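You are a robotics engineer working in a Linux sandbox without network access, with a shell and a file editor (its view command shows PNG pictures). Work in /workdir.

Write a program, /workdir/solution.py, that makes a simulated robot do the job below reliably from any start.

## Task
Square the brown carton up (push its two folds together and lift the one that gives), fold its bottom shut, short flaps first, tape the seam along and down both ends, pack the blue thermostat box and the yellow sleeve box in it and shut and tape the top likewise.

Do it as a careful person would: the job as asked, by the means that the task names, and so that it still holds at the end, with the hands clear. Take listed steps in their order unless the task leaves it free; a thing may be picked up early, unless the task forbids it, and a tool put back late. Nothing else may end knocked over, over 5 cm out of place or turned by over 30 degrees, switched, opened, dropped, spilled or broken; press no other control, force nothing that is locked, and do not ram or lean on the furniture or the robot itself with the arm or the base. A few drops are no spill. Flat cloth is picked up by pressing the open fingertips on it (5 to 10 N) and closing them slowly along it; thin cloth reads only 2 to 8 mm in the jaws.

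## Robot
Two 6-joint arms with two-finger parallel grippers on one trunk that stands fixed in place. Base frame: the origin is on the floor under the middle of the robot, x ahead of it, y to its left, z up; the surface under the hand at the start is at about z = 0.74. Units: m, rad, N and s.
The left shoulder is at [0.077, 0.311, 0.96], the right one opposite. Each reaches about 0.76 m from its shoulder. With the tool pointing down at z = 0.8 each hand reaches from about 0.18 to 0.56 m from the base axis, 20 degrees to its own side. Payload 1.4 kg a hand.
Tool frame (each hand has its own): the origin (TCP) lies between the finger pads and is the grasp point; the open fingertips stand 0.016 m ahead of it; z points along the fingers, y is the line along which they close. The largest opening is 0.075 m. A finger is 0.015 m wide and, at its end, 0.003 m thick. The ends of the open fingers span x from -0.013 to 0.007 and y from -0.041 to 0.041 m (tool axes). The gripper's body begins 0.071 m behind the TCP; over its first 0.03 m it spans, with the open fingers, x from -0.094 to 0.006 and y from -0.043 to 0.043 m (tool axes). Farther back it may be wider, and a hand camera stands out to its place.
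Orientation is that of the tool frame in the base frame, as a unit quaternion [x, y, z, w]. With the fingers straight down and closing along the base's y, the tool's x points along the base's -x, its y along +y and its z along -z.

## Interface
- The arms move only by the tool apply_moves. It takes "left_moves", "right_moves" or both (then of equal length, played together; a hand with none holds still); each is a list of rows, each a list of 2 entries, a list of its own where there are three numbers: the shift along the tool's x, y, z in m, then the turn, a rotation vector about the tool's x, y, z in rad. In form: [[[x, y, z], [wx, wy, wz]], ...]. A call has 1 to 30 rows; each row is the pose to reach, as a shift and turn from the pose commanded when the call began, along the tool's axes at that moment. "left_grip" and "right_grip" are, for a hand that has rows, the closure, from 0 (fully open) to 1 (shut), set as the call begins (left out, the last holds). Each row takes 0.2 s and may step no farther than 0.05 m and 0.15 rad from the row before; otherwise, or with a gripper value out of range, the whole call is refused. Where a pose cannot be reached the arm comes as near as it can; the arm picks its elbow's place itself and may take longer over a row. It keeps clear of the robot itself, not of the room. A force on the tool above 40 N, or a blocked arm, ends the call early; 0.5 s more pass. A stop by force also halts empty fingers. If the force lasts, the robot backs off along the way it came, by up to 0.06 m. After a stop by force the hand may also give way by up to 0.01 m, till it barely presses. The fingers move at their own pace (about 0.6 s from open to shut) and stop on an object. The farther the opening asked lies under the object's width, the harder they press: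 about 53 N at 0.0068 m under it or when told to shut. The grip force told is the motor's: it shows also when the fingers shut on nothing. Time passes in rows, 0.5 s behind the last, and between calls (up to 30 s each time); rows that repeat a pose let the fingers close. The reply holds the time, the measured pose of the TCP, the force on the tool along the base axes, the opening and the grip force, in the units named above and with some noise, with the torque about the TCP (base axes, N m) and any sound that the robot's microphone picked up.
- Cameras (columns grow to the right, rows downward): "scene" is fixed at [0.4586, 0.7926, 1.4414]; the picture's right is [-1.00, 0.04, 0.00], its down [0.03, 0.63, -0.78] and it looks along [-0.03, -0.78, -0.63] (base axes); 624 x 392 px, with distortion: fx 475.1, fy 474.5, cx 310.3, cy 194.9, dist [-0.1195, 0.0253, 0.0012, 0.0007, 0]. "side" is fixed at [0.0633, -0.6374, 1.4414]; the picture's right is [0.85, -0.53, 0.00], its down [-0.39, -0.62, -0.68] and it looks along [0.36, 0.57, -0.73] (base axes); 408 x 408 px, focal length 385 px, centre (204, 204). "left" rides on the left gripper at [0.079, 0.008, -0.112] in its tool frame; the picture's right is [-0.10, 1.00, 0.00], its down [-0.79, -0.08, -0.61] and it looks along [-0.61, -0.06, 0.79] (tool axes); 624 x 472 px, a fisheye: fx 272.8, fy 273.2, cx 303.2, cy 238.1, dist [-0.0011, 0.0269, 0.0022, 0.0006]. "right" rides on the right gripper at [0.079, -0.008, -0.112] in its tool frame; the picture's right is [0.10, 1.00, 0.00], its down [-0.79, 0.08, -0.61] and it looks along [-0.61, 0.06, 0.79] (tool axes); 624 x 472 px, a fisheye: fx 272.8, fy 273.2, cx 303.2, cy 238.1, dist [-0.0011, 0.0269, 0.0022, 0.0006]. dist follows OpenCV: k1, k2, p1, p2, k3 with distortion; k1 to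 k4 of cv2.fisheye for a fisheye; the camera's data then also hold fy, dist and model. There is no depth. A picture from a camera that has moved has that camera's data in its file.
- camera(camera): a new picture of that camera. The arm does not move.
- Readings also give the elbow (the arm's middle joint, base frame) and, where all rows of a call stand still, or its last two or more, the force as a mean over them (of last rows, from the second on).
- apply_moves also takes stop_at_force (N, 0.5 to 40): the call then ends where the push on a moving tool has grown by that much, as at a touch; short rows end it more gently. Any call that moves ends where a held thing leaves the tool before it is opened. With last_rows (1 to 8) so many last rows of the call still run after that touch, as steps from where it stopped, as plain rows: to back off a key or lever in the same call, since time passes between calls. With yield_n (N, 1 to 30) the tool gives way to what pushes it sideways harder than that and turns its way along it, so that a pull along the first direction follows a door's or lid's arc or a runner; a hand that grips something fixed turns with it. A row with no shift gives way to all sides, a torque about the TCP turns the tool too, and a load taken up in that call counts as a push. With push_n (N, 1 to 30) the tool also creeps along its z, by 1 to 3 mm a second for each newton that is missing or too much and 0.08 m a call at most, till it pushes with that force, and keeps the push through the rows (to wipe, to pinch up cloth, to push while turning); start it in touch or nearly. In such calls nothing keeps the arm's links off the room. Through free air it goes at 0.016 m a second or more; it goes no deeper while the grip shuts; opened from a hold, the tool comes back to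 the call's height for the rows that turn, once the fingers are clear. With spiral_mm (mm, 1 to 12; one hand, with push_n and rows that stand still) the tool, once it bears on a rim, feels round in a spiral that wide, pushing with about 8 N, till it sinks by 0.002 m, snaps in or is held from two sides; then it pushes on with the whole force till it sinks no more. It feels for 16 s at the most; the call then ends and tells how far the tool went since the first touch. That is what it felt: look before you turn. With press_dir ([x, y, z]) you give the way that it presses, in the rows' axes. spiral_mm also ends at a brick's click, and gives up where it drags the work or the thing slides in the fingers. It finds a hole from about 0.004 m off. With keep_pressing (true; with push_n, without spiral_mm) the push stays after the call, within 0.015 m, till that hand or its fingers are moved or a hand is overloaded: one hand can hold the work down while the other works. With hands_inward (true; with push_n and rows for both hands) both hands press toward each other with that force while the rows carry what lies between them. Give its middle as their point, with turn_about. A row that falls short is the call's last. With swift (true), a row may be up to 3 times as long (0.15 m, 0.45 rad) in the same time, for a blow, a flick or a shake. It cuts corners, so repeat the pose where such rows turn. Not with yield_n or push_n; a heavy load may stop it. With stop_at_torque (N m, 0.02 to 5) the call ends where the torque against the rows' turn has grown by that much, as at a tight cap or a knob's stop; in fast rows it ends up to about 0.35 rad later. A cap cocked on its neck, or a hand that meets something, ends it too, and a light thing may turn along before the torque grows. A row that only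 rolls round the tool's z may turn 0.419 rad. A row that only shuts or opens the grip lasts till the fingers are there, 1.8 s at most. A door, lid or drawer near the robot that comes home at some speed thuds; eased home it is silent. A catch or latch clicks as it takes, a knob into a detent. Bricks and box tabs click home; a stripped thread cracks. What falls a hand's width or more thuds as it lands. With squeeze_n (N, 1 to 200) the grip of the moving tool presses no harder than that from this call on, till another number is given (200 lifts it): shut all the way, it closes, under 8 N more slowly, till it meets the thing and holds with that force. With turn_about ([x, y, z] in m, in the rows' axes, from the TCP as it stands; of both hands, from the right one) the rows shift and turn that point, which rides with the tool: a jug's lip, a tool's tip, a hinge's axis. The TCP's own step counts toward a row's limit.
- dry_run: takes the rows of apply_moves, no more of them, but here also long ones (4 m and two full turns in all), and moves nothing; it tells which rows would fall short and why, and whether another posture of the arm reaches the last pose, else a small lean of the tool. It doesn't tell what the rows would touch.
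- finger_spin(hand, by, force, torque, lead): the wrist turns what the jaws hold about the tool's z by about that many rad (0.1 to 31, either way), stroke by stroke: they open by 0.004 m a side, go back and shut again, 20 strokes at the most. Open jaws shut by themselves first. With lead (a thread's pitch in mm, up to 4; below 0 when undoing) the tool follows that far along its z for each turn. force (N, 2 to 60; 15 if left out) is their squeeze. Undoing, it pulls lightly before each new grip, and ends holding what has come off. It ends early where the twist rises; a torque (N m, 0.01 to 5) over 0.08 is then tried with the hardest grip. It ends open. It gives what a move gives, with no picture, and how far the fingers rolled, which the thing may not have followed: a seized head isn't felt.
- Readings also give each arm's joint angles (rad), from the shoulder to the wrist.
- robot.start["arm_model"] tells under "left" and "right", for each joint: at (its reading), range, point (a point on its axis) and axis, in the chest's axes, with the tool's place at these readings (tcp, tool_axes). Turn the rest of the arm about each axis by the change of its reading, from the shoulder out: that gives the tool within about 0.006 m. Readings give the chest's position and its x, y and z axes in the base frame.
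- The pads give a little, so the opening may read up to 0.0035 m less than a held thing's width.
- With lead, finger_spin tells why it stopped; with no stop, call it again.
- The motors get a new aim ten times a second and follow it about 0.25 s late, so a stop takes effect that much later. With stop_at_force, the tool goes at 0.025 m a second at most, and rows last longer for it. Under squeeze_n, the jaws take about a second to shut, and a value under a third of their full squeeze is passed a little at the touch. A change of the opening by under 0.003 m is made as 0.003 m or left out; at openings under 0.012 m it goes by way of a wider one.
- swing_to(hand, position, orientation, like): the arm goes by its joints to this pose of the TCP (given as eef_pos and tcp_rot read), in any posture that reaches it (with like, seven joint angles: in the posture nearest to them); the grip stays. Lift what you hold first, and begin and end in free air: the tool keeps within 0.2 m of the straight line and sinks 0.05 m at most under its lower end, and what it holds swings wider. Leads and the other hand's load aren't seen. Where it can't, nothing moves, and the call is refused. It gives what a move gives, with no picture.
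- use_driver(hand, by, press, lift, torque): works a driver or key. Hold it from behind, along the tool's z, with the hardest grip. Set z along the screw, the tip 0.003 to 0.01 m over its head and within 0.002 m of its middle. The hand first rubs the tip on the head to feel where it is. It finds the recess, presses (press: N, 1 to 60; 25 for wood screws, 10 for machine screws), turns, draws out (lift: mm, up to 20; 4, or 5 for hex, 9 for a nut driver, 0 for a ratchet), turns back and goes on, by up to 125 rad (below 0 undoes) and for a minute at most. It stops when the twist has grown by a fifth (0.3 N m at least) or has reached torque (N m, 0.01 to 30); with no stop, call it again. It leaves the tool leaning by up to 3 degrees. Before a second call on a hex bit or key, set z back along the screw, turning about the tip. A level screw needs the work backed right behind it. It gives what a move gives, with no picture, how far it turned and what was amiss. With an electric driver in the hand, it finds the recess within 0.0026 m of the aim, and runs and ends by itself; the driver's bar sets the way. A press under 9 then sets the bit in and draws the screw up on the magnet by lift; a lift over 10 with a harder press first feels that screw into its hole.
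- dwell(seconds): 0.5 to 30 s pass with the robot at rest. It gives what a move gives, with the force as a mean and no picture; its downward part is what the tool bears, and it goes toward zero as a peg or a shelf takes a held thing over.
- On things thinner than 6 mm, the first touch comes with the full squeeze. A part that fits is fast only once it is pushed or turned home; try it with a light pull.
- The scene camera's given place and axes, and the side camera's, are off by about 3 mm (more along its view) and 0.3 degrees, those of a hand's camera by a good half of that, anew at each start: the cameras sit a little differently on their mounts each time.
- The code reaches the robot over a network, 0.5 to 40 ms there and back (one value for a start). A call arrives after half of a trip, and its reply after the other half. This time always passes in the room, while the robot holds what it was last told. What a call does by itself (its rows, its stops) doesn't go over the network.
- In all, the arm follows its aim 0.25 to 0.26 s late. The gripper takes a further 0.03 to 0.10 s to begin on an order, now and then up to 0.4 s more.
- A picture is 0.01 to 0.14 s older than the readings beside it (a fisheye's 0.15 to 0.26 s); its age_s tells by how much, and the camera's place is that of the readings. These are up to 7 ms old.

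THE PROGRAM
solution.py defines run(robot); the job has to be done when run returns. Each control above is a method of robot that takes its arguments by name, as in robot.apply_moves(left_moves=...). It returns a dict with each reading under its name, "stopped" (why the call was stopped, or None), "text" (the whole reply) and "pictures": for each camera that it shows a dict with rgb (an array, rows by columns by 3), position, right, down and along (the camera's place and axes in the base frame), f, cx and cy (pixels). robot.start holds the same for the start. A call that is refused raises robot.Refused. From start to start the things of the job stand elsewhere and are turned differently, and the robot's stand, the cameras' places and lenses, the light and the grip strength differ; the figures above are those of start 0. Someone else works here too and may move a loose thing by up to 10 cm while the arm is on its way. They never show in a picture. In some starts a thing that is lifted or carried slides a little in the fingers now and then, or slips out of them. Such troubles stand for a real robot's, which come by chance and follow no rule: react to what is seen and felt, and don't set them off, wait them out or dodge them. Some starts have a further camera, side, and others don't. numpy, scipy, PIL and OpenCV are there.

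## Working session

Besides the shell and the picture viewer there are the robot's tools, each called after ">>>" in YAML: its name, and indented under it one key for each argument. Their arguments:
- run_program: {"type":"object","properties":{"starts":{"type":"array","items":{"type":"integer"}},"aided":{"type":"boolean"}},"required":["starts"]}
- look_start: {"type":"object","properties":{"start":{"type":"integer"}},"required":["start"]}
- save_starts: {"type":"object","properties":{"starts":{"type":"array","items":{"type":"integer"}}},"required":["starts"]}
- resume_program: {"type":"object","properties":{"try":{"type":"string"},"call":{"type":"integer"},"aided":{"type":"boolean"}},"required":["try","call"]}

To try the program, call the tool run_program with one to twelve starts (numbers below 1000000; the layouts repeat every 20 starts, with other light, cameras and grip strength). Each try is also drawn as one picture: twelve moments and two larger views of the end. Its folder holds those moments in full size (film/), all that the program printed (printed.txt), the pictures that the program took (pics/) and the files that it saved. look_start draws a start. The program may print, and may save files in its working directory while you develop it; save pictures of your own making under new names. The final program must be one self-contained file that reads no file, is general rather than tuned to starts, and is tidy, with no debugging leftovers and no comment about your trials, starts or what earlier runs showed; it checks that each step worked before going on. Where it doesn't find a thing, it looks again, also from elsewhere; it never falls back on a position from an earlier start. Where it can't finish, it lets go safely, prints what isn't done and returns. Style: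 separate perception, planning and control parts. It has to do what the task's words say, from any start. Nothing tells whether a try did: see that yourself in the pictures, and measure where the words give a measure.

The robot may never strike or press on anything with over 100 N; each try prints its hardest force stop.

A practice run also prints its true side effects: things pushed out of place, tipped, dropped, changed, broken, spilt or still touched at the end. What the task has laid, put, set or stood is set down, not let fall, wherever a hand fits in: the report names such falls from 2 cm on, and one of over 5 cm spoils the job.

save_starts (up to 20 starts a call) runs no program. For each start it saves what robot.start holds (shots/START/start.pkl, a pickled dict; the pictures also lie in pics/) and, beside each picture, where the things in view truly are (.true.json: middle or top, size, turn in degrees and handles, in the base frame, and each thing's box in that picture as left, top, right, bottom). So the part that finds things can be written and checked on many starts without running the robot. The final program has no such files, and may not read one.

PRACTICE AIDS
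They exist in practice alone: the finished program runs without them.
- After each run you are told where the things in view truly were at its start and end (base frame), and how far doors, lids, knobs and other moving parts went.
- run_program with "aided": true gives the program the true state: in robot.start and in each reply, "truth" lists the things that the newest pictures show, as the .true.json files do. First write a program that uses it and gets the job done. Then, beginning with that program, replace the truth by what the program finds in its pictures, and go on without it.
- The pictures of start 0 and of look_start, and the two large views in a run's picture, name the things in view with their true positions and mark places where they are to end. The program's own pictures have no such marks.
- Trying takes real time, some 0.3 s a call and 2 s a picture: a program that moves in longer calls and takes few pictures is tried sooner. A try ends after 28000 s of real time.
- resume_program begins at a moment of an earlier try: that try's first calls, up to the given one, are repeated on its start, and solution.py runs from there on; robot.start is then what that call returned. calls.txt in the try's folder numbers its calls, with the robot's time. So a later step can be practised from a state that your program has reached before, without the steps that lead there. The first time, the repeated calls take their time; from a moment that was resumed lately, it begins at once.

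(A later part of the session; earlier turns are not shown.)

View /workdir/v/a.png

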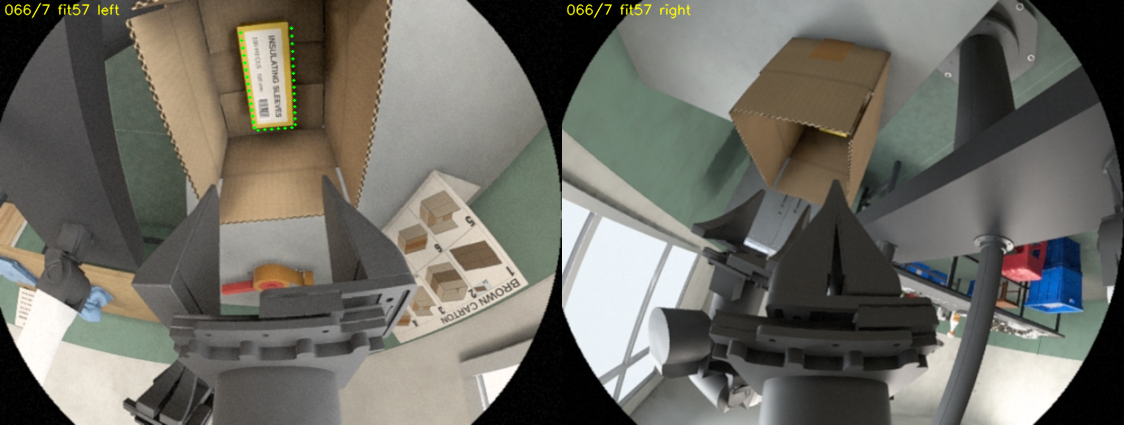

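```bash
cd /workdir && wc -l src/*.py && cat src/a_geom.py src/b_things.py
```

```text
   317 src/a_geom.py
   224 src/b_things.py
   367 src/c_see.py
   145 src/d_plan.py
   136 src/e_control.py
   147 src/f_cell.py
   291 src/g_steps.py
   307 src/h_carton.py
   161 src/i_flaps.py
   287 src/j_tape.py
    88 src/y_run.py
    87 src/z_dev.py
  2557 total
"""Erects a carton, packs two boxes in it and tapes it shut, with two arms.

The parts are geometry, perception, planning, control and the steps of the job.
Places are in the base frame, in metres and newtons. Angles that are written out are degrees.
"""
from contextlib import suppress
from itertools import product

import cv2
import numpy as np
from scipy.optimize import least_squares
from scipy.spatial.transform import Rotation

# ---------------------------------------------------------------------------------------------
# Geometry
# ---------------------------------------------------------------------------------------------

DEG = np.pi / 180
TABLE = 0.74
X, Y, Z = np.eye(3)
DOWN = np.diag([-1.0, 1.0, -1.0])
HANDS = ("left", "right")
SIDE = {"left": 1.0, "right": -1.0}
OTHER = {"left": "right", "right": "left"}


class Trouble(Exception):
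    """A step did not work."""


def unit(v):
    v = np.asarray(v, float)
    return v / (np.linalg.norm(v, axis=-1, keepdims=True) + 1e-12)


def about(axis, angle):
    """Rotations about a coordinate axis (0, 1 or 2), for an angle or an array of them in rad."""
    i, j = (axis + 1) % 3, (axis + 2) % 3
    R = np.zeros(np.shape(angle) + (3, 3))
    R[..., axis, axis] = 1
    R[..., i, i] = R[..., j, j] = np.cos(angle)
    R[..., j, i] = np.sin(angle)
    R[..., i, j] = -R[..., j, i]
    return R


def rx(degrees):
    return about(0, degrees * DEG)


def ry(degrees):
    return about(1, degrees * DEG)


def rz(degrees):
    return about(2, degrees * DEG)


def sin(degrees):
    return np.sin(degrees * DEG)


def cos(degrees):
    return np.cos(degrees * DEG)


def wrap(degrees, period=360):
    return (degrees + period / 2) % period - period / 2


def from_rotvec(w):
    return Rotation.from_rotvec(w).as_matrix()


def to_rotvec(R):
    return Rotation.from_matrix(R).as_rotvec()


def frame(z, x):
    """The rotation with this z axis whose x axis is nearest to the one given."""
    z = unit(z)
    x = unit(np.asarray(x, float) - z * (z @ x))
    return np.column_stack([x, np.cross(z, x), z])


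def heading(azimuth, dip=0.0):
    return np.array([cos(azimuth) * cos(dip), sin(azimuth) * cos(dip), -sin(dip)])


class Pose:
    """A place and an orientation; pose @ other composes poses or carries points."""

    def __init__(self, p=(0, 0, 0), R=np.eye(3)):
        self.p, self.R = np.array(p, float), np.array(R, float)

    def __matmul__(self, other):
        if isinstance(other, Pose):
            return Pose(self.p + self.R @ other.p, self.R @ other.R)
        return self.p + np.asarray(other, float) @ self.R.T

    def inv(self):
        return Pose(-self.R.T @ self.p, self.R.T)

    def shifted(self, d):
        return Pose(self.p + d, self.R)

    def raised(self, dz):
        return self.shifted(Z * dz)

    def backed(self, distance):
        return self.shifted(-self.R[:, 2] * distance)

    def toward(self, other, share):
        turn = to_rotvec(self.R.T @ other.R)
        return Pose(self.p + share * (other.p - self.p), self.R @ from_rotvec(share * turn))

    def apart(self, other):
        """Distance and angle in degrees between two poses."""
        turn = np.linalg.norm(to_rotvec(self.R.T @ other.R))
        return np.linalg.norm(self.p - other.p), turn / DEG

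    def near(self, other, distance, angle):
        return bool(np.all(np.less(self.apart(other), (distance, angle))))

    @property
    def yaw(self):
        return np.arctan2(self.R[1, 0], self.R[0, 0]) / DEG


def on_table(x, y, yaw, z=0.0):
    return Pose([x, y, TABLE + z], rz(yaw))


# An arm has six joints, counted without the fixed third reading.

JOINT_LOW = np.array([-2.583, -1.535, 0.49, -1.535, 0.035, -2.059])
JOINT_HIGH = np.array([3.019, 2.059, 3.054, 1.535, 3.106, 2.059])
UPPER_ARM = np.array([0, 0, 0.264])
FOREARM = np.array([0.245, 0, 0.06])
WRIST = np.array([0, 0, -0.074])
HAND = np.array([0.044, 0, 0.1663])
FINGERTIP = np.array([0, 0, 0.016])
OPEN = 0.075
MOTOR_STIFFNESS = np.array([120, 120, 120, 13, 13, 10])
CARRYING_STIFFNESS = np.array([300, 300, 400, 14.5, 14.5, 9])
LINK_GIVE = np.array([0, 0.05, 0.06, 0.35, 0.5, 0]) * DEG
# How far an arm may truly be from its readings: joint angles, base, camera place, camera axes.
ARM_DOUBTS = np.array([0.5, 0.7, 0.6, 4, 1.6, 4] + [0.003] * 3 + [0.0017] * 3 + [0.2] * 3)


def row_of_spheres(a, b, count, radius):
    return [(*p, radius) for p in np.linspace(a, b, count)]


# The arm's bulk, as spheres (x, y, z, radius) in the frames of its links.
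LINK_SPHERES = (
    np.array(row_of_spheres((0, 0, 0.05), UPPER_ARM, 5, 0.042)),
    np.array(row_of_spheres((0, 0.018, 0), (0.06, 0.018, 0.06), 2, 0.04)
             + row_of_spheres((0, -0.018, 0), (0.06, -0.018, 0.06), 2, 0.04)
             + row_of_spheres((0.1, 0, 0.06), FOREARM, 5, 0.034)),
    np.array(row_of_spheres((0, 0, 0), WRIST, 3, 0.037) + [(0.05, 0, -0.074, 0.03)]))
BODY_SPHERES = np.array(
    [(x, y, -0.088, 0.021) for x in (-0.074, -0.044, -0.014) for y in (-0.024, 0.024)]
    + row_of_spheres((-0.044, 0, -0.12), (-0.044, 0, -0.175), 3, 0.033)
    + row_of_spheres((0.005, 0, -0.143), (0.055, 0, -0.132), 3, 0.009)
    + [(0.086, 0, -0.128, 0.021)])
FINGER_SPHERES = np.array([
    (0, 0.002, 0.009, 0.007), (-0.008, 0.006, -0.008, 0.011), (-0.008, 0.011, -0.03, 0.014),
    (-0.032, 0.011, -0.032, 0.013), (-0.011, 0.015, -0.055, 0.017),
    (-0.044, 0.015, -0.053, 0.017), (-0.078, 0.015, -0.056, 0.017)])


def hand_spheres(opening):
    finger = FINGER_SPHERES + [0, opening / 2, 0, 0]
    return np.vstack([finger, finger * [1, -1, 1, 1], BODY_SPHERES])


def nudged(pose, change):
    """A pose shifted (m) and turned (degrees) along its own axes."""
    return pose @ Pose(change[:3], from_rotvec(change[3:] * DEG))


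def joint_margin(q):
    return np.minimum(q - JOINT_LOW, JOINT_HIGH - q).min(axis=-1)


class Arm:
    """An arm's kinematics in terms of its readings. Without errors (see ARM_DOUBTS) it is the
    ideal arm that the robot itself reckons with; with them, the arm as it truly stands."""

    def __init__(self, hand, errors=None):
        self.hand, self.sign = hand, -SIDE[hand]
        self.base = np.array([0.06, 0.3 * SIDE[hand], 0.96])
        self.offsets, self.give, self.mount_error = np.zeros(6), np.zeros(6), np.zeros(6)
        if errors is not None:
            # The readings' place is true at the arm's home, whatever the joints' errors are.
            home = Pose([0.35, 0.3 * SIDE[hand], 0.95], DOWN)
            q = self.joints(home)
            self.offsets, self.give, self.mount_error = errors[:6] * DEG, LINK_GIVE, errors[9:]
            self.base = self.base + home.p - self.tool(q).p + errors[6:9]

    def links(self, q):
        """Origins and rotations of upper arm, forearm, wrist and tool, for arrays of angles."""
        q, s = np.asarray(q, float) + self.offsets, self.sign
        waist = about(2, s * q[..., 0])
        upper = waist @ about(1, q[..., 1])
        fore = upper @ about(1, q[..., 2] - np.pi / 2)
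        wrist = fore @ about(1, q[..., 3] - np.pi / 2)
        tool = wrist @ about(0, -s * (q[..., 4] - np.pi / 2)) @ about(2, -s * q[..., 5]) @ DOWN
        shoulder = self.base + 0.02 * waist[..., 0]
        elbow = shoulder + upper @ UPPER_ARM
        bend = elbow + fore @ FOREARM
        return (shoulder, upper), (elbow, fore), (bend, wrist), (
            bend + wrist @ WRIST + tool @ HAND, tool)

    def torques(self, q, loads):
        """Joint torques with which the hand exerts these (force, point) loads."""
        (shoulder, upper), (elbow, _), (bend, wrist), (_, tool) = self.links(q)
        s, centre = self.sign, bend + wrist @ WRIST
        points = np.array([self.base, shoulder, elbow, bend, centre, centre])
        axes = np.array([s * Z, *[upper[:, 1]] * 3, -s * wrist[:, 0], s * tool[:, 2]])
        return sum((np.cross(at - points, force) * axes).sum(axis=1) for force, at in loads)

    def sag(self, q):
        """How far the links give under the arm's own weight."""
        if not self.give.any():
            return 0
        tcp, tool = self.links(q)[3]
        torques = self.torques(q, [(-7 * Z, tcp + tool @ [-0.04, 0, -0.095])])
        return self.give * torques * [0, 3.9, 1.7, 1.5, 1, 0]

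    def tool(self, q):
        return Pose(*self.links(q + self.sag(q))[3])

    def camera(self, q, mount):
        return nudged(self.tool(q) @ mount, self.mount_error)

    def joints(self, pose):
        """Elbow-up readings for a tool pose; beyond reach the elbow is overstretched."""
        centre = pose.p - pose.R @ HAND - self.base
        waist = np.arctan2(centre[1], centre[0])
        M = about(2, -waist) @ pose.R @ DOWN
        pitch = np.arctan2(M[0, 2], M[2, 2])
        sway, roll = -np.arcsin(np.clip(M[1, 2], -1, 1)), np.arctan2(M[1, 0], M[1, 1])
        out = np.hypot(centre[0], centre[1]) - 0.02 - WRIST[2] * np.sin(pitch)
        up = centre[2] - WRIST[2] * np.cos(pitch)
        a, b = UPPER_ARM[2], np.linalg.norm(FOREARM)
        stretch = (out * out + up * up - a * a - b * b) / (2 * a * b)
        bend = np.arccos(np.clip(stretch, -1, 1)) - max(stretch - 1, 0)
        shoulder = np.arctan2(out, up) - np.arctan2(b * np.sin(bend), a + b * np.cos(bend))
        elbow, s = bend + np.arctan2(FOREARM[2], FOREARM[0]), self.sign
        q = np.array([s * waist, shoulder, elbow, pitch - shoulder - elbow + np.pi,
                      np.pi / 2 - s * sway, -s * roll]) - self.offsets
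        return q - self.sag(q)

    def margin(self, q):
        """How far the joints are from their limits, in rad."""
        return np.minimum(joint_margin(q), joint_margin(q + self.offsets))

    def reach(self, pose):
        """Readings for a pose. At the end of a joint's range the tool leans to get to its place."""
        q = self.joints(pose)
        if self.margin(q) > 0.02:
            return q
        low = JOINT_LOW + 0.02 + np.maximum(-self.offsets, 0)
        high = JOINT_HIGH - 0.02 - np.maximum(self.offsets, 0)

        def miss(q):
            tool = self.tool(q)
            return np.concatenate([tool.p - pose.p, 0.03 * to_rotvec(pose.R.T @ tool.R)])

        q = least_squares(miss, np.clip(q, low + 0.001, high - 0.001), bounds=(low, high)).x
        distance, angle = self.tool(q).apart(pose)
        if angle > 3: log("lean", self.hand, pose.p, distance, angle) #dev
        if distance > 0.015 or angle > 25:
            raise Trouble(f"a pose is out of the {self.hand} arm's reach")
        return q

    def spheres(self, q, tool_spheres):
        """Centres (..., n, 3) and radii (n) of the arm with the given spheres on its tool."""
        groups = LINK_SPHERES + (tool_spheres,)
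        centres = [origin[..., None, :] + group[:, :3] @ np.swapaxes(R, -1, -2)
                   for (origin, R), group in zip(self.links(q), groups)]
        return np.concatenate(centres, axis=-2), np.concatenate([g[:, 3] for g in groups])


IDEAL = {hand: Arm(hand) for hand in HANDS}


class Block:
    """A box with its pose at the middle."""

    def __init__(self, pose, size):
        self.pose, self.half = pose, np.array(size, float) / 2

    def distance(self, points):
        beyond = np.abs((points - self.pose.p) @ self.pose.R) - self.half
        return np.linalg.norm(np.maximum(beyond, 0), axis=-1) + np.minimum(beyond.max(axis=-1), 0)

    def corners(self):
        signs = [(x, y, z) for x in (-1, 1) for y in (-1, 1) for z in (-1, 1)]
        return self.pose @ (self.half * signs)

    def grown(self, border):
        return Block(self.pose, 2 * (self.half + border))

    def spheres(self):
        """Spheres (x, y, z, radius) that roughly fill it."""
        radius = np.clip(self.half.min(), 0.01, 0.02)
        reaches = np.maximum(self.half - 0.8 * radius, 0)
        grid = product(*[np.linspace(-r, r, int(np.ceil(1.2 * r / radius - 0.3)) + 1) * (r > radius / 4)
                         for r in reaches])
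        return np.array([(*(self.pose @ point), radius) for point in grid])


SHELF = Block(Pose([0.045, 0, 0.825]), [0.254, 0.864, 0.062])
MAST = Block(Pose([-0.06, 0, 1.3]), [0.07, 0.07, 0.9])


# ---------------------------------------------------------------------------------------------
# The things of the job, as sets of blocks with a few named measures
# ---------------------------------------------------------------------------------------------

class Thing:
    """Something on the table or, with the tool's pose as its origin, in a hand.

    Its measures are attributes; but() gives a changed copy. blocks() are the parts that have its
    colour, solids() all that an arm could run into. 'doubts' tells which measures may have changed
    since it was last seen, and by about how much; 'play' tells the same while it is in a hand.
    """

    origin = Pose(Z * TABLE)
    x = y = z = yaw = pitch = roll = 0.0
    doubts = {"x": 0.02, "y": 0.02, "yaw": 8}

    def __init__(self, **measures):
        self.__dict__.update(measures)

    def but(self, **measures):
        return type(self)(**{**self.__dict__, **measures})

    @property
    def base(self):
        turn = rz(self.yaw) @ ry(self.pitch) @ rx(self.roll)
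        return self.origin @ Pose([self.x, self.y, self.z], turn)

    def at(self, pose):
        """A copy with its base at this pose."""
        local = self.origin.inv() @ pose
        angles = Rotation.from_matrix(local.R).as_euler("ZYX", degrees=True)
        return self.but(**dict(zip(("x", "y", "z", "yaw", "pitch", "roll"), [*local.p, *angles])))

    def moved_from(self, other):
        """How far it lies from another estimate; a degree counts as 2 mm."""
        distance, angle = self.base.apart(other.base)
        return distance + 0.002 * angle

    def fallen(self):
        """The ways in which it may lie after a fall."""
        return [self]

    def solids(self):
        return self.blocks()

    def probes(self):
        """Points in its base frame, and whether they show its colour (1) or not (-1)."""
        blocks = self.blocks()
        areas = np.array([np.sort(block.half)[1:].prod() for block in blocks])
        rng = np.random.default_rng(0)
        points = [block.pose @ (block.half * 0.95 * np.sin(rng.uniform(-1.6, 1.6, (count, 3))))
                  for block, count in zip(blocks, np.ceil(70 * areas / areas.sum()).astype(int))]
        points = self.base.inv() @ np.vstack(points)
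        return points, np.ones(len(points))


BOX_SIZE = np.array([0.135, 0.054, 0.04])


class Box(Thing):
    """One of the boxes to pack, with x along it."""

    on_side = False
    squeeze, weight, centre = 24, 2.0, Z * BOX_SIZE[2] / 2
    play = {"x": 0.012, "y": 0.002, "z": 0.008, "yaw": 2, "pitch": 10}

    @property
    def size(self):
        return BOX_SIZE[[0, 2, 1]] if self.on_side else BOX_SIZE

    @property
    def thickness(self):
        return self.size[1]

    def fallen(self):
        return [self.but(on_side=False), self.but(on_side=True)]

    def blocks(self):
        return [Block(self.base @ Pose(Z * self.size[2] / 2), self.size)]


HANDLE, HANDLE_SIZE = np.array([-0.0888, -0.017, 0.029]), np.array([0.13, 0.0215, 0.032])
ROLL = np.array([0.0353, 0.0093, 0.029])
ROLLER = np.array([0.1415, -0.05, 0.029])
HUB_RADIUS = 0.0365


class Gun(Thing):
    """The tape gun, on its side, with x from the handle to the nose. It is known by its red."""

    name, colour = "tape gun", "red"
    thickness, squeeze, weight, centre = HANDLE_SIZE[1], 200, 5.0, np.array([0.018, 0, 0.029])
    play = {"x": 0.008, "y": 0.002, "z": 0.005, "yaw": 2, "pitch": 8, "roll": 2}

    def blocks(self):
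        base, across = self.base, 2 * HUB_RADIUS * 0.987
        hub = [Block(base @ Pose(ROLL + Z * 0.023, rz(turn)), [across, across * 0.199, 0.001])
               for turn in np.arange(0, 180, 22.5)]
        return hub + [Block(base @ Pose(HANDLE), HANDLE_SIZE - 0.004 * (1 - axis)) for axis in (X, Y, Z)]

    def solids(self):
        base = self.base
        roll = [Block(base @ Pose(ROLL, rz(turn)), [0.107, 0.044, 0.058]) for turn in (0, 45, 90, 135)]
        return roll + [Block(base @ Pose(HANDLE), HANDLE_SIZE),
                       Block(base @ Pose([0.113, -0.037, 0.029]), [0.081, 0.05, 0.058])]


class Leaflet(Thing):
    """The instruction board, leaning back from its foot. It is known by its brown drawings."""

    name, colour = "leaflet", "card"
    DRAWINGS = ((0.152, 0.195, 0.07, 0.05), (0.05, 0.195, 0.08, 0.03), (-0.15, 0.242, 0.06, 0.025),
                (0.057, 0.087, 0.06, 0.02), (-0.043, 0.075, 0.075, 0.05),
                (-0.145, 0.067, 0.085, 0.062))
    BLANKS = [(0, y, z) for y in np.linspace(-0.19, 0.19, 9) for z in (0.015, 0.14, 0.285)]

    @property
    def board(self):
        return self.base @ Pose(R=ry(28))

    def blocks(self):
        return [Block(self.board @ Pose([0, y, z]), [0.001, width, height])
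                for y, z, width, height in self.DRAWINGS]

    def solids(self):
        return [Block(self.board @ Pose([0.01, 0, 0.152]), [0.024, 0.42, 0.304]),
                Block(self.base @ Pose([0.135, 0, 0.07]), [0.12, 0.42, 0.14])]

    def probes(self):
        points, signs = super().probes()
        blanks = self.base.inv() @ self.board @ self.BLANKS
        return np.vstack([points, blanks]), np.concatenate([signs, -np.ones(len(blanks))])


LENGTH, WIDTH, HEIGHT, FLAP, CARD = 0.21, 0.15, 0.101, 0.075, 0.0036
FLAPS = ("near", "left", "far", "right")


class Carton(Thing):
    """The tube of four walls with its flaps.

    Its own frame has x across, y along the seam and z along the tube, toward the four flaps that
    are being worked on. These are named as seen from the robot and bent inward by so many degrees;
    'under' is the bend of the four at the other end. 'wall' is 90 when it is square. It lies with
    its z toward the robot, or stands.
    """

    lying, wall, under, sway = False, 90.0, 0.0, 0.0
    near = left = far = right = 0.0
    name, colour = "carton", "card"

    @property
    def upright(self):
        return self.under > 45 and not self.lying

    @property
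    def doubts(self):
        loose = {name: 8 for name in FLAPS if getattr(self, name) < 90}
        doubts = dict(Thing.doubts) if self.lying else {**Thing.doubts, **loose}
        if self.under < 45 and not self.lying:
            doubts["sway"] = 3
        if self.under < 45 and self.wall > 5 and loose:
            doubts["wall"] = 11
        return doubts

    @property
    def pose(self):
        if self.lying:
            return self.base @ Pose(Z * (CARD + WIDTH * sin(self.wall) / 2), ry(-90))
        below = FLAP if self.under < 45 else CARD / 2
        return self.base @ Pose(Z * below, ry(self.sway)) @ Pose(Z * HEIGHT / 2)

    @property
    def rim(self):
        """The frame at the middle of the long flaps' hinges."""
        return self.pose @ Pose(Z * HEIGHT / 2)

    def walls(self):
        """For each wall its length and its frame: x outward, y along it."""
        h, s = WIDTH * sin(self.wall) / 2, WIDTH * cos(self.wall) / 2
        walls = {"near": (LENGTH, (-h, s), 180), "far": (LENGTH, (h, -s), 0),
                 "left": (WIDTH, (0, LENGTH / 2), self.wall),
                 "right": (WIDTH, (0, -LENGTH / 2), self.wall + 180)}
        pose = self.pose
        return {name: (length, pose @ Pose([*at, 0], rz(turn)) @ Pose(X * CARD / 2))
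                for name, (length, at, turn) in walls.items()}

    def hinge(self, name):
        """The frame on a flap's hinge: x outward, z along the unbent flap."""
        length, wall = self.walls()[name]
        return wall @ Pose(Z * (HEIGHT / 2 - CARD * (length == WIDTH)))

    def flap(self, name, bend):
        """The same frame, turned with the flap."""
        return self.hinge(name) @ Pose(R=ry(-bend))

    def sheared(self, wall, fixed):
        """A copy with another wall angle, in which the named wall has stayed in its place."""
        other = self.but(wall=wall)
        shift = self.walls()[fixed][1].p - other.walls()[fixed][1].p
        return other.but(x=self.x + shift[0], y=self.y + shift[1])

    def sprung(self):
        """A copy in which folded flaps have sprung back."""
        return self.but(**{name: min(getattr(self, name), 48.0) for name in FLAPS})

    def blocks(self):
        blocks = []
        for name, (length, wall) in self.walls().items():
            half = HEIGHT / 2 - CARD * (length == WIDTH)
            blocks.append(Block(wall, [CARD, length, 2 * half]))
            for end, bend in ((np.eye(3), getattr(self, name)), (rx(180), self.under)):
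                hinge = wall @ Pose(end[:, 2] * half, end @ ry(-bend))
                blocks.append(Block(hinge @ Pose(Z * FLAP / 2), [CARD, length - 0.005, FLAP]))
        return blocks

    def hull(self):
        """One block round it."""
        pose = self.pose
        corners = pose.inv() @ np.vstack([block.corners() for block in self.blocks()])
        low, high = corners.min(axis=0), corners.max(axis=0)
        return Block(pose @ Pose((low + high) / 2), high - low)
```

```bash
cd /workdir && cat src/c_see.py
```

```text
# ---------------------------------------------------------------------------------------------
# Perception
# ---------------------------------------------------------------------------------------------

def ramp(value, low, high):
    return np.clip((value - low) / (high - low), 0, 1)


def smooth(image, sigma):
    return cv2.GaussianBlur(image, (0, 0), sigma)


def lookup(image, uv):
    """An image's values at pixel positions (..., 2), interpolated; 0 outside of it."""
    flat = np.asarray(uv, np.float32).reshape(-1, 2)
    count = len(flat)
    flat = np.pad(flat, ((0, -count % 256 + 256), (0, 0))).reshape(-1, 256, 2)
    values = cv2.remap(image, flat, None, cv2.INTER_LINEAR)
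    return values.ravel()[:count].reshape(np.shape(uv)[:-1])


def cast(origin, rays, blocks):
    """How far each ray runs to the first block; infinity where it meets none."""
    reach = np.full(rays.shape[:-1], np.inf)
    for block in blocks:
        local = rays @ block.pose.R + 1e-12
        middle = ((block.pose.p - origin) @ block.pose.R) / local
        half = block.half / np.abs(local)
        enter, leave = (middle - half).max(axis=-1), (middle + half).min(axis=-1)
        reach = np.where((enter < leave) & (enter > 0), np.minimum(reach, enter), reach)
    return reach


FINGER_HULL = np.array([
    (x, y, z) for x, thickness, z in ((0.007, 0.003, 0.016), (-0.01, 0.003, 0.016),
                                      (0.007, 0.02, -0.03), (0.007, 0.032, -0.06),
                                      (0.007, 0.032, -0.075), (-0.094, 0.032, -0.055))
    for y in (0, thickness)])
HOUSING_HULL = np.array([(x, y, z) for x in (0.012, -0.094) for y in (-0.05, 0.05)
                         for z in (-0.066, -0.11, -0.2)])


class Picture:
    """A picture with its lens, the camera's pose and how well that is known (m, degrees).

    'spheres' (centres, radii) and 'screens' (blocks) are what may stand in the way of the view.
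    """

    def __init__(self, name, data, camera, doubt, spheres):
        self.name, self.camera, self.doubt = name, camera, doubt
        self.spheres, self.screens = spheres, []
        self.data = data #dev
        self.fisheye = data.get("model") == "fisheye"
        self.focal = np.array([data["f"], data.get("fy") or data["f"]], float)
        self.middle = np.array([data["cx"], data["cy"]], float)
        self.dist = np.zeros(5) if data.get("dist") is None else np.array(data["dist"], float)
        self.rgb = smooth(np.asarray(data["rgb"], np.float32), 0.6)
        rows, columns = np.indices(self.rgb.shape[:2])
        self.usable = np.ones(rows.shape, np.float32)
        if self.fisheye:
            self.usable[np.hypot(columns - self.middle[0], rows - self.middle[1]) > 305] = 0
        self.maps = {}
        self._balance()

    def _balance(self):
        """Colour as warmth (red over blue) and greenness, both nought for the picture's greys."""
        r, g, b = np.log(np.moveaxis(self.rgb, -1, 0) + 4)
        warm, green = r - b, g - (r + b) / 2
        self.light = self.rgb.max(axis=-1)
        grey = (np.abs(warm) < 0.25) & (np.abs(green) < 0.06) & (np.abs(self.light - 140) < 100)
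        if grey.sum() > 2000:
            warm, green = warm - np.median(warm[grey]), green - np.median(green[grey])
        self.warm, self.green = warm, green

    def hide(self, points, border=5):
        """Marks the outline round these points as not to be used."""
        outline = cv2.convexHull(self.project(points).round().astype(np.int32))
        cv2.fillConvexPoly(self.usable, outline, 0)
        cv2.polylines(self.usable, [outline], True, 0, 2 * border)

    def hide_gripper(self, tool, opening):
        self.hide(tool @ HOUSING_HULL)
        for side in (1, -1):
            self.hide(tool @ ((FINGER_HULL + Y * opening / 2) * [1, side, 1]))

    def project(self, points, camera=None):
        camera = camera or self.camera
        x, y, z = np.moveaxis((points - camera.p) @ camera.R, -1, 0)
        k = self.dist
        if self.fisheye:
            radius = np.hypot(x, y) + 1e-12
            angle = np.minimum(np.arctan2(radius, z), 1.6)
            scale = angle * np.polyval([*k[3::-1], 1], angle ** 2) / radius
            return self.middle + self.focal * np.stack([x * scale, y * scale], axis=-1)
        x, y = x / np.maximum(z, 1e-3), y / np.maximum(z, 1e-3)
        return self.middle + self.focal * self._distort(np.stack([x, y], axis=-1))

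    def _distort(self, xy):
        k, (x, y) = self.dist, np.moveaxis(xy, -1, 0)
        r2 = np.minimum(x * x + y * y, 1.2)
        gain = 1 + r2 * (k[0] + r2 * (k[1] + r2 * k[4]))
        return np.stack([x * gain + 2 * k[2] * x * y + k[3] * (r2 + 2 * x * x),
                         y * gain + k[2] * (r2 + 2 * y * y) + 2 * k[3] * x * y], axis=-1)

    def rays(self, uv, camera=None):
        seen = (np.asarray(uv, float) - self.middle) / self.focal
        if self.fisheye:
            angle = radius = np.linalg.norm(seen, axis=-1, keepdims=True) + 1e-12
            for _ in range(6):
                angle = radius / np.polyval([*self.dist[3::-1], 1], angle ** 2)
            local = np.concatenate([seen / radius * np.sin(angle), np.cos(angle)], axis=-1)
        else:
            xy = seen
            for _ in range(8):
                xy = xy + seen - self._distort(xy)
            local = unit(np.concatenate([xy, np.ones_like(xy[..., :1])], axis=-1))
        return local @ (camera or self.camera).R.T

    def clear_view(self, points, camera=None):
        """Whether these points are in the picture with nothing before them."""
        camera = camera or self.camera
        distance = np.linalg.norm(points - camera.p, axis=-1)
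        rays = unit(points - camera.p)
        clear = lookup(self.usable, self.project(points, camera)) > 0.99
        clear &= cast(camera.p, rays, [SHELF, MAST] + self.screens) > distance
        centres, radii = self.spheres[0] - camera.p, self.spheres[1] + 0.008
        along = rays @ centres.T
        hit = ((centres ** 2).sum(axis=-1) - along ** 2 < radii ** 2) & (along > 0)
        return clear & ~(hit & (along < distance[..., None] + radii)).any(axis=-1)

    def on_level(self, uv, height):
        """Where the rays through these pixels meet a level plane, 2 m away at the most."""
        rays = self.rays(uv)
        drop = np.maximum(self.camera.p[2] - height, 0.05)
        return self.camera.p + rays * np.minimum(drop / np.maximum(-rays[..., 2], 1e-3), 2)[..., None]

    def evidence(self, colour):
        """For each pixel 1 if it has the colour, -1 if not, 0 if it shows something known."""
        rows, columns = np.indices(self.usable.shape)[:, 2::4, 2::4]
        clear = self.clear_view(self.on_level(np.stack([columns, rows], axis=-1), TABLE))
        return (2 * self.map(colour) - 1) * cv2.resize(np.float32(clear), self.usable.shape[::-1])

    def map(self, colour):
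        """For each pixel, how much it looks like this colour, from 0 to 1."""
        if colour not in self.maps:
            self.maps[colour] = COLOURS[colour](self).astype(np.float32)
        return self.maps[colour]


def card_colour(p):
    return ramp(p.warm, 0.17, 0.37) * ramp(np.abs(p.green - 0.045), 0.2, 0.12)


def red_colour(p):
    return ramp(-p.green, 0.1, 0.26) * ramp(p.warm, 0.15, 0.3)


def tape_colour(p):
    return ramp(p.warm, 0.66, 0.86) * ramp(p.green, 0.0, 0.07)


def filled(colour):
    """A colour map with the white labels inside its patches filled in."""
    mask = cv2.dilate((colour > 0.5).astype(np.uint8), np.ones((3, 3)))
    hulls = np.zeros_like(mask)
    for contour in cv2.findContours(mask, cv2.RETR_EXTERNAL, cv2.CHAIN_APPROX_SIMPLE)[0]:
        cv2.fillConvexPoly(hulls, cv2.convexHull(contour), 1)
    return np.maximum(colour, cv2.erode(hulls, np.ones((3, 3))))


def blue_colour(p):
    return filled(ramp(-p.warm, 0.18, 0.45) * ramp(np.abs(p.green), 0.25, 0.15) * (p.light > 30))


def yellow_colour(p):
    return filled(ramp(p.warm, 0.18, 0.45) * ramp(p.green / np.maximum(p.warm, 0.3), 0.2, 0.27))


COLOURS = {"card": card_colour, "red": red_colour, "tape": tape_colour, "blue": blue_colour,
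           "yellow": yellow_colour}
EDGE_SPACING = 7.0


def outline(picture, camera, blocks):
    """Samples of the blocks' common outline: block numbers, points in the blocks' own frames,
    and the directions, square to the line of sight, that lead out of the outline."""
    numbers, spots, outward = [], [], []
    for number, block in enumerate(blocks):
        eye = block.pose.inv() @ camera.p
        for axis in range(3):
            i, j = (axis + 1) % 3, (axis + 2) % 3
            for a, b in ((1, 1), (1, -1), (-1, 1), (-1, -1)):
                if (a * eye[i] > block.half[i]) == (b * eye[j] > block.half[j]):
                    continue
                middle, along = np.zeros(3), np.eye(3)[axis]
                middle[[i, j]] = a * block.half[i], b * block.half[j]
                ends = unit([middle - eye + along * block.half[axis] * s for s in (1, -1)])
                count = int(np.linalg.norm(ends[0] - ends[1]) * picture.focal[0] / EDGE_SPACING)
                normal = unit(np.cross(along, middle - eye))
                normal = block.pose.R @ normal * np.sign(normal @ middle)
                for share in (np.arange(count) + 0.5) / max(count, 1):
                    numbers.append(number)
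                    spots.append(middle + along * block.half[axis] * (2 * share - 1))
                    outward.append(normal)
    numbers, spots = np.array(numbers, int), np.reshape(spots, (-1, 3))
    outward = np.reshape(outward, (-1, 3))
    points = place_spots(blocks, numbers, spots)
    keep = picture.clear_view(points, camera)
    for pixels in (0.2, 3.0):
        beside = unit(points - camera.p) + outward * pixels / picture.focal[0]
        keep &= np.isinf(cast(camera.p, beside, blocks))
    return numbers[keep], spots[keep], outward[keep]


def place_spots(blocks, numbers, spots):
    origins = np.array([block.pose.p for block in blocks])[numbers]
    rotations = np.array([block.pose.R for block in blocks])[numbers]
    return origins + np.einsum("nij,nj->ni", rotations, spots)


def find_edges(picture, camera, colour, points, outward, reach):
    """Looks along the outward directions for where the colour ends. Returns the normals, in the
    camera's frame, of the planes of sight through the edges, and which of them were found."""
    depth = 4
    steps = np.arange(-reach - depth, reach + depth + 1) / picture.focal[0]
    sight = unit(points - camera.p)
    uv = picture.project(camera.p + sight[:, None] + outward[:, None] * steps[:, None], camera)
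    profile, usable = lookup(picture.map(colour), uv), lookup(picture.usable, uv) > 0.99
    windows = np.lib.stride_tricks.sliding_window_view(profile, 2 * depth + 1, axis=1)
    whole = np.lib.stride_tricks.sliding_window_view(usable, 2 * depth + 1, axis=1).all(axis=-1)
    drop = (windows[..., :depth].mean(axis=-1) - windows[..., depth + 1:].mean(axis=-1)) * whole
    offsets = np.arange(-reach, reach + 1)
    best = np.argmax(drop - 0.25 * np.abs(offsets) / reach, axis=1)
    rows = np.arange(len(best))
    window = windows[rows, best]
    inner, outer = window[:, :2].mean(axis=1), window[:, -2:].mean(axis=1)
    share = np.clip((window - outer[:, None]) / np.maximum(inner - outer, 0.2)[:, None], 0, 1)
    angle = (offsets[best] + share.sum(axis=1) - depth - 0.5) / picture.focal[0]
    return unit(outward - sight * angle[:, None]) @ camera.R, drop[rows, best] > 0.5


class Fit:
    """Fits a thing's outline to pictures. 'doubts' names the measures that may change, and by how
    much; each camera may shift within its own doubt.

    Afterward: thing, cameras, errors (of the measures), for each picture the edge samples that are
    'seen' and that 'match' an edge of the thing's colour, and the 'quality', their ratio over all.
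    """

    EDGE_NOISE = 2.5
    further_doubts = ()

    def __init__(self, thing, doubts, pictures, reaches=(16, 10, 6, 4)):
        self.guess, self.names, self.pictures = thing, list(doubts), pictures
        self.scale = np.concatenate([list(doubts.values()), self.further_doubts]
                                    + [np.repeat(p.doubt, 3) for p in pictures])
        state = np.zeros(len(self.scale))
        for reach in reaches:
            edges = self._measure(state, reach)
            state = self._solve(state, edges, reach)
        self.thing, self.cameras = self._thing(state), self._cameras(state)
        errors = np.sqrt(np.diag(np.linalg.inv(self.information))) * self.scale
        self.errors = dict(zip(self.names, errors))
        misses = self._misses(self.thing.blocks(), self.cameras, edges)
        self.match = np.array([(np.abs(miss) < 2.5).sum() for miss in misses])
        self.quality = self.match.sum() / max(self.seen.sum(), 1)

    def _thing(self, state):
        return self.guess.but(**{name: getattr(self.guess, name) + change
                                 for name, change in zip(self.names, state * self.scale)})

    def _mounted_cameras(self, further):
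        return [picture.camera for picture in self.pictures]

    def _cameras(self, state):
        further, shifts = np.split((state * self.scale)[len(self.names):],
                                   [len(self.further_doubts)])
        return [nudged(camera, shift)
                for camera, shift in zip(self._mounted_cameras(further), shifts.reshape(-1, 6))]

    def _measure(self, state, reach):
        blocks, edges, seen = self._thing(state).blocks(), [], []
        for picture, camera in zip(self.pictures, self._cameras(state)):
            numbers, spots, outward = outline(picture, camera, blocks)
            points = place_spots(blocks, numbers, spots)
            planes, found = find_edges(picture, camera, self.guess.colour, points, outward, reach)
            edges.append((numbers[found], spots[found], planes[found]))
            seen.append(len(found))
        self.seen = np.array(seen)
        return edges

    def _misses(self, blocks, cameras, edges):
        """For each picture, how many pixels each sample lies off its edge."""
        return [(unit(place_spots(blocks, numbers, spots) - camera.p) @ camera.R * planes).sum(axis=1)
                * picture.focal[0]
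                for picture, camera, (numbers, spots, planes) in zip(self.pictures, cameras, edges)]

    def _solve(self, state, edges, reach):
        blocks, cameras = self._thing(state).blocks(), self._cameras(state)
        misses, slopes = np.concatenate(self._misses(blocks, cameras, edges)), []
        for k, varied in enumerate(state + np.eye(len(state)) * 0.01):
            scene = (self._thing(varied).blocks(), cameras) if k < len(self.names) else (
                blocks, self._cameras(varied))
            slopes.append((np.concatenate(self._misses(*scene, edges)) - misses) / 0.01)
        slopes, change = np.array(slopes), np.zeros(len(state))
        for width in np.geomspace(2 * reach, max(reach / 3, 1.5), 8):
            weights = 1 / (1 + ((misses + change @ slopes) / width) ** 2) ** 2
            weighted = slopes * weights / self.EDGE_NOISE ** 2
            self.information = weighted @ slopes.T + np.eye(len(state))
            change = -np.linalg.solve(self.information, weighted @ misses + state)
        return state + change


class Calibration(Fit):
    """A fit that also finds one arm's errors, from its camera's pictures in several postures.
    Afterward 'arm' is the arm as it truly stands."""

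    further_doubts = ARM_DOUBTS

    def __init__(self, hand, thing, doubts, pictures):
        self.hand = hand
        super().__init__(thing, doubts, pictures, (44, 30, 18, 10, 6, 4))

    def _mounted_cameras(self, further):
        self.arm = Arm(self.hand, further)
        return [self.arm.camera(p.joints, p.mount) if p.name == self.hand else p.camera
                for p in self.pictures]


def search(thing, pictures, distance=np.inf, turn=180.0):
    """Finds where on the table, within a distance and a turn of its present place, the thing best
    covers pixels of its colour. Returns it and the share of its probes that agree, per picture."""
    points, signs = thing.probes()
    maps = [picture.evidence(thing.colour) for picture in pictures]
    rng = np.random.default_rng(0)

    def offsets(yaws):
        return points @ np.swapaxes(rz(yaws), -1, -2) + Z * (TABLE + thing.z)

    def allowed(places):
        x, y, yaw = places.T
        return places[(np.hypot(x - thing.x, y - thing.y) <= distance) & (np.abs(x - 0.52) < 0.36)
                      & (np.abs(y + 0.2) < 0.62) & (np.abs(wrap(yaw - thing.yaw)) <= turn)]

    def agreement(places):
        world = offsets(places[:, 2]) + (places * [1, 1, 0])[:, None]
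        return np.array([(lookup(evidence, picture.project(world)) * signs).mean(axis=1)
                         for picture, evidence in zip(pictures, maps)])

    places = [np.array([[thing.x, thing.y, thing.yaw]])]
    for picture, evidence in zip(pictures, maps):
        pixels = np.argwhere(evidence > 0.3)[:, ::-1]
        if len(pixels):
            yaws = thing.yaw + rng.uniform(-turn, turn, 8000)
            probes = offsets(yaws)[np.arange(len(yaws)), rng.choice(np.flatnonzero(signs > 0), 8000)]
            spots = picture.on_level(rng.choice(pixels, len(yaws)), probes[:, 2]) - probes
            places.append(allowed(np.column_stack([spots[:, :2], yaws]))[:700])
    places = np.vstack(places)
    for spread in (1, 0.6, 0.3, 0.15):
        best = places[np.argsort(-agreement(places).sum(axis=0))[:int(60 * spread)]]
        scatter = rng.normal(size=(500, 3)) * spread * [0.015, 0.015, 8]
        places = np.vstack([best, allowed(rng.choice(best, 500) + scatter)])
    scores = agreement(places)
    best = np.argmax(scores.sum(axis=0))
    return thing.but(**dict(zip(("x", "y", "yaw"), places[best]))), scores[:, best]
```

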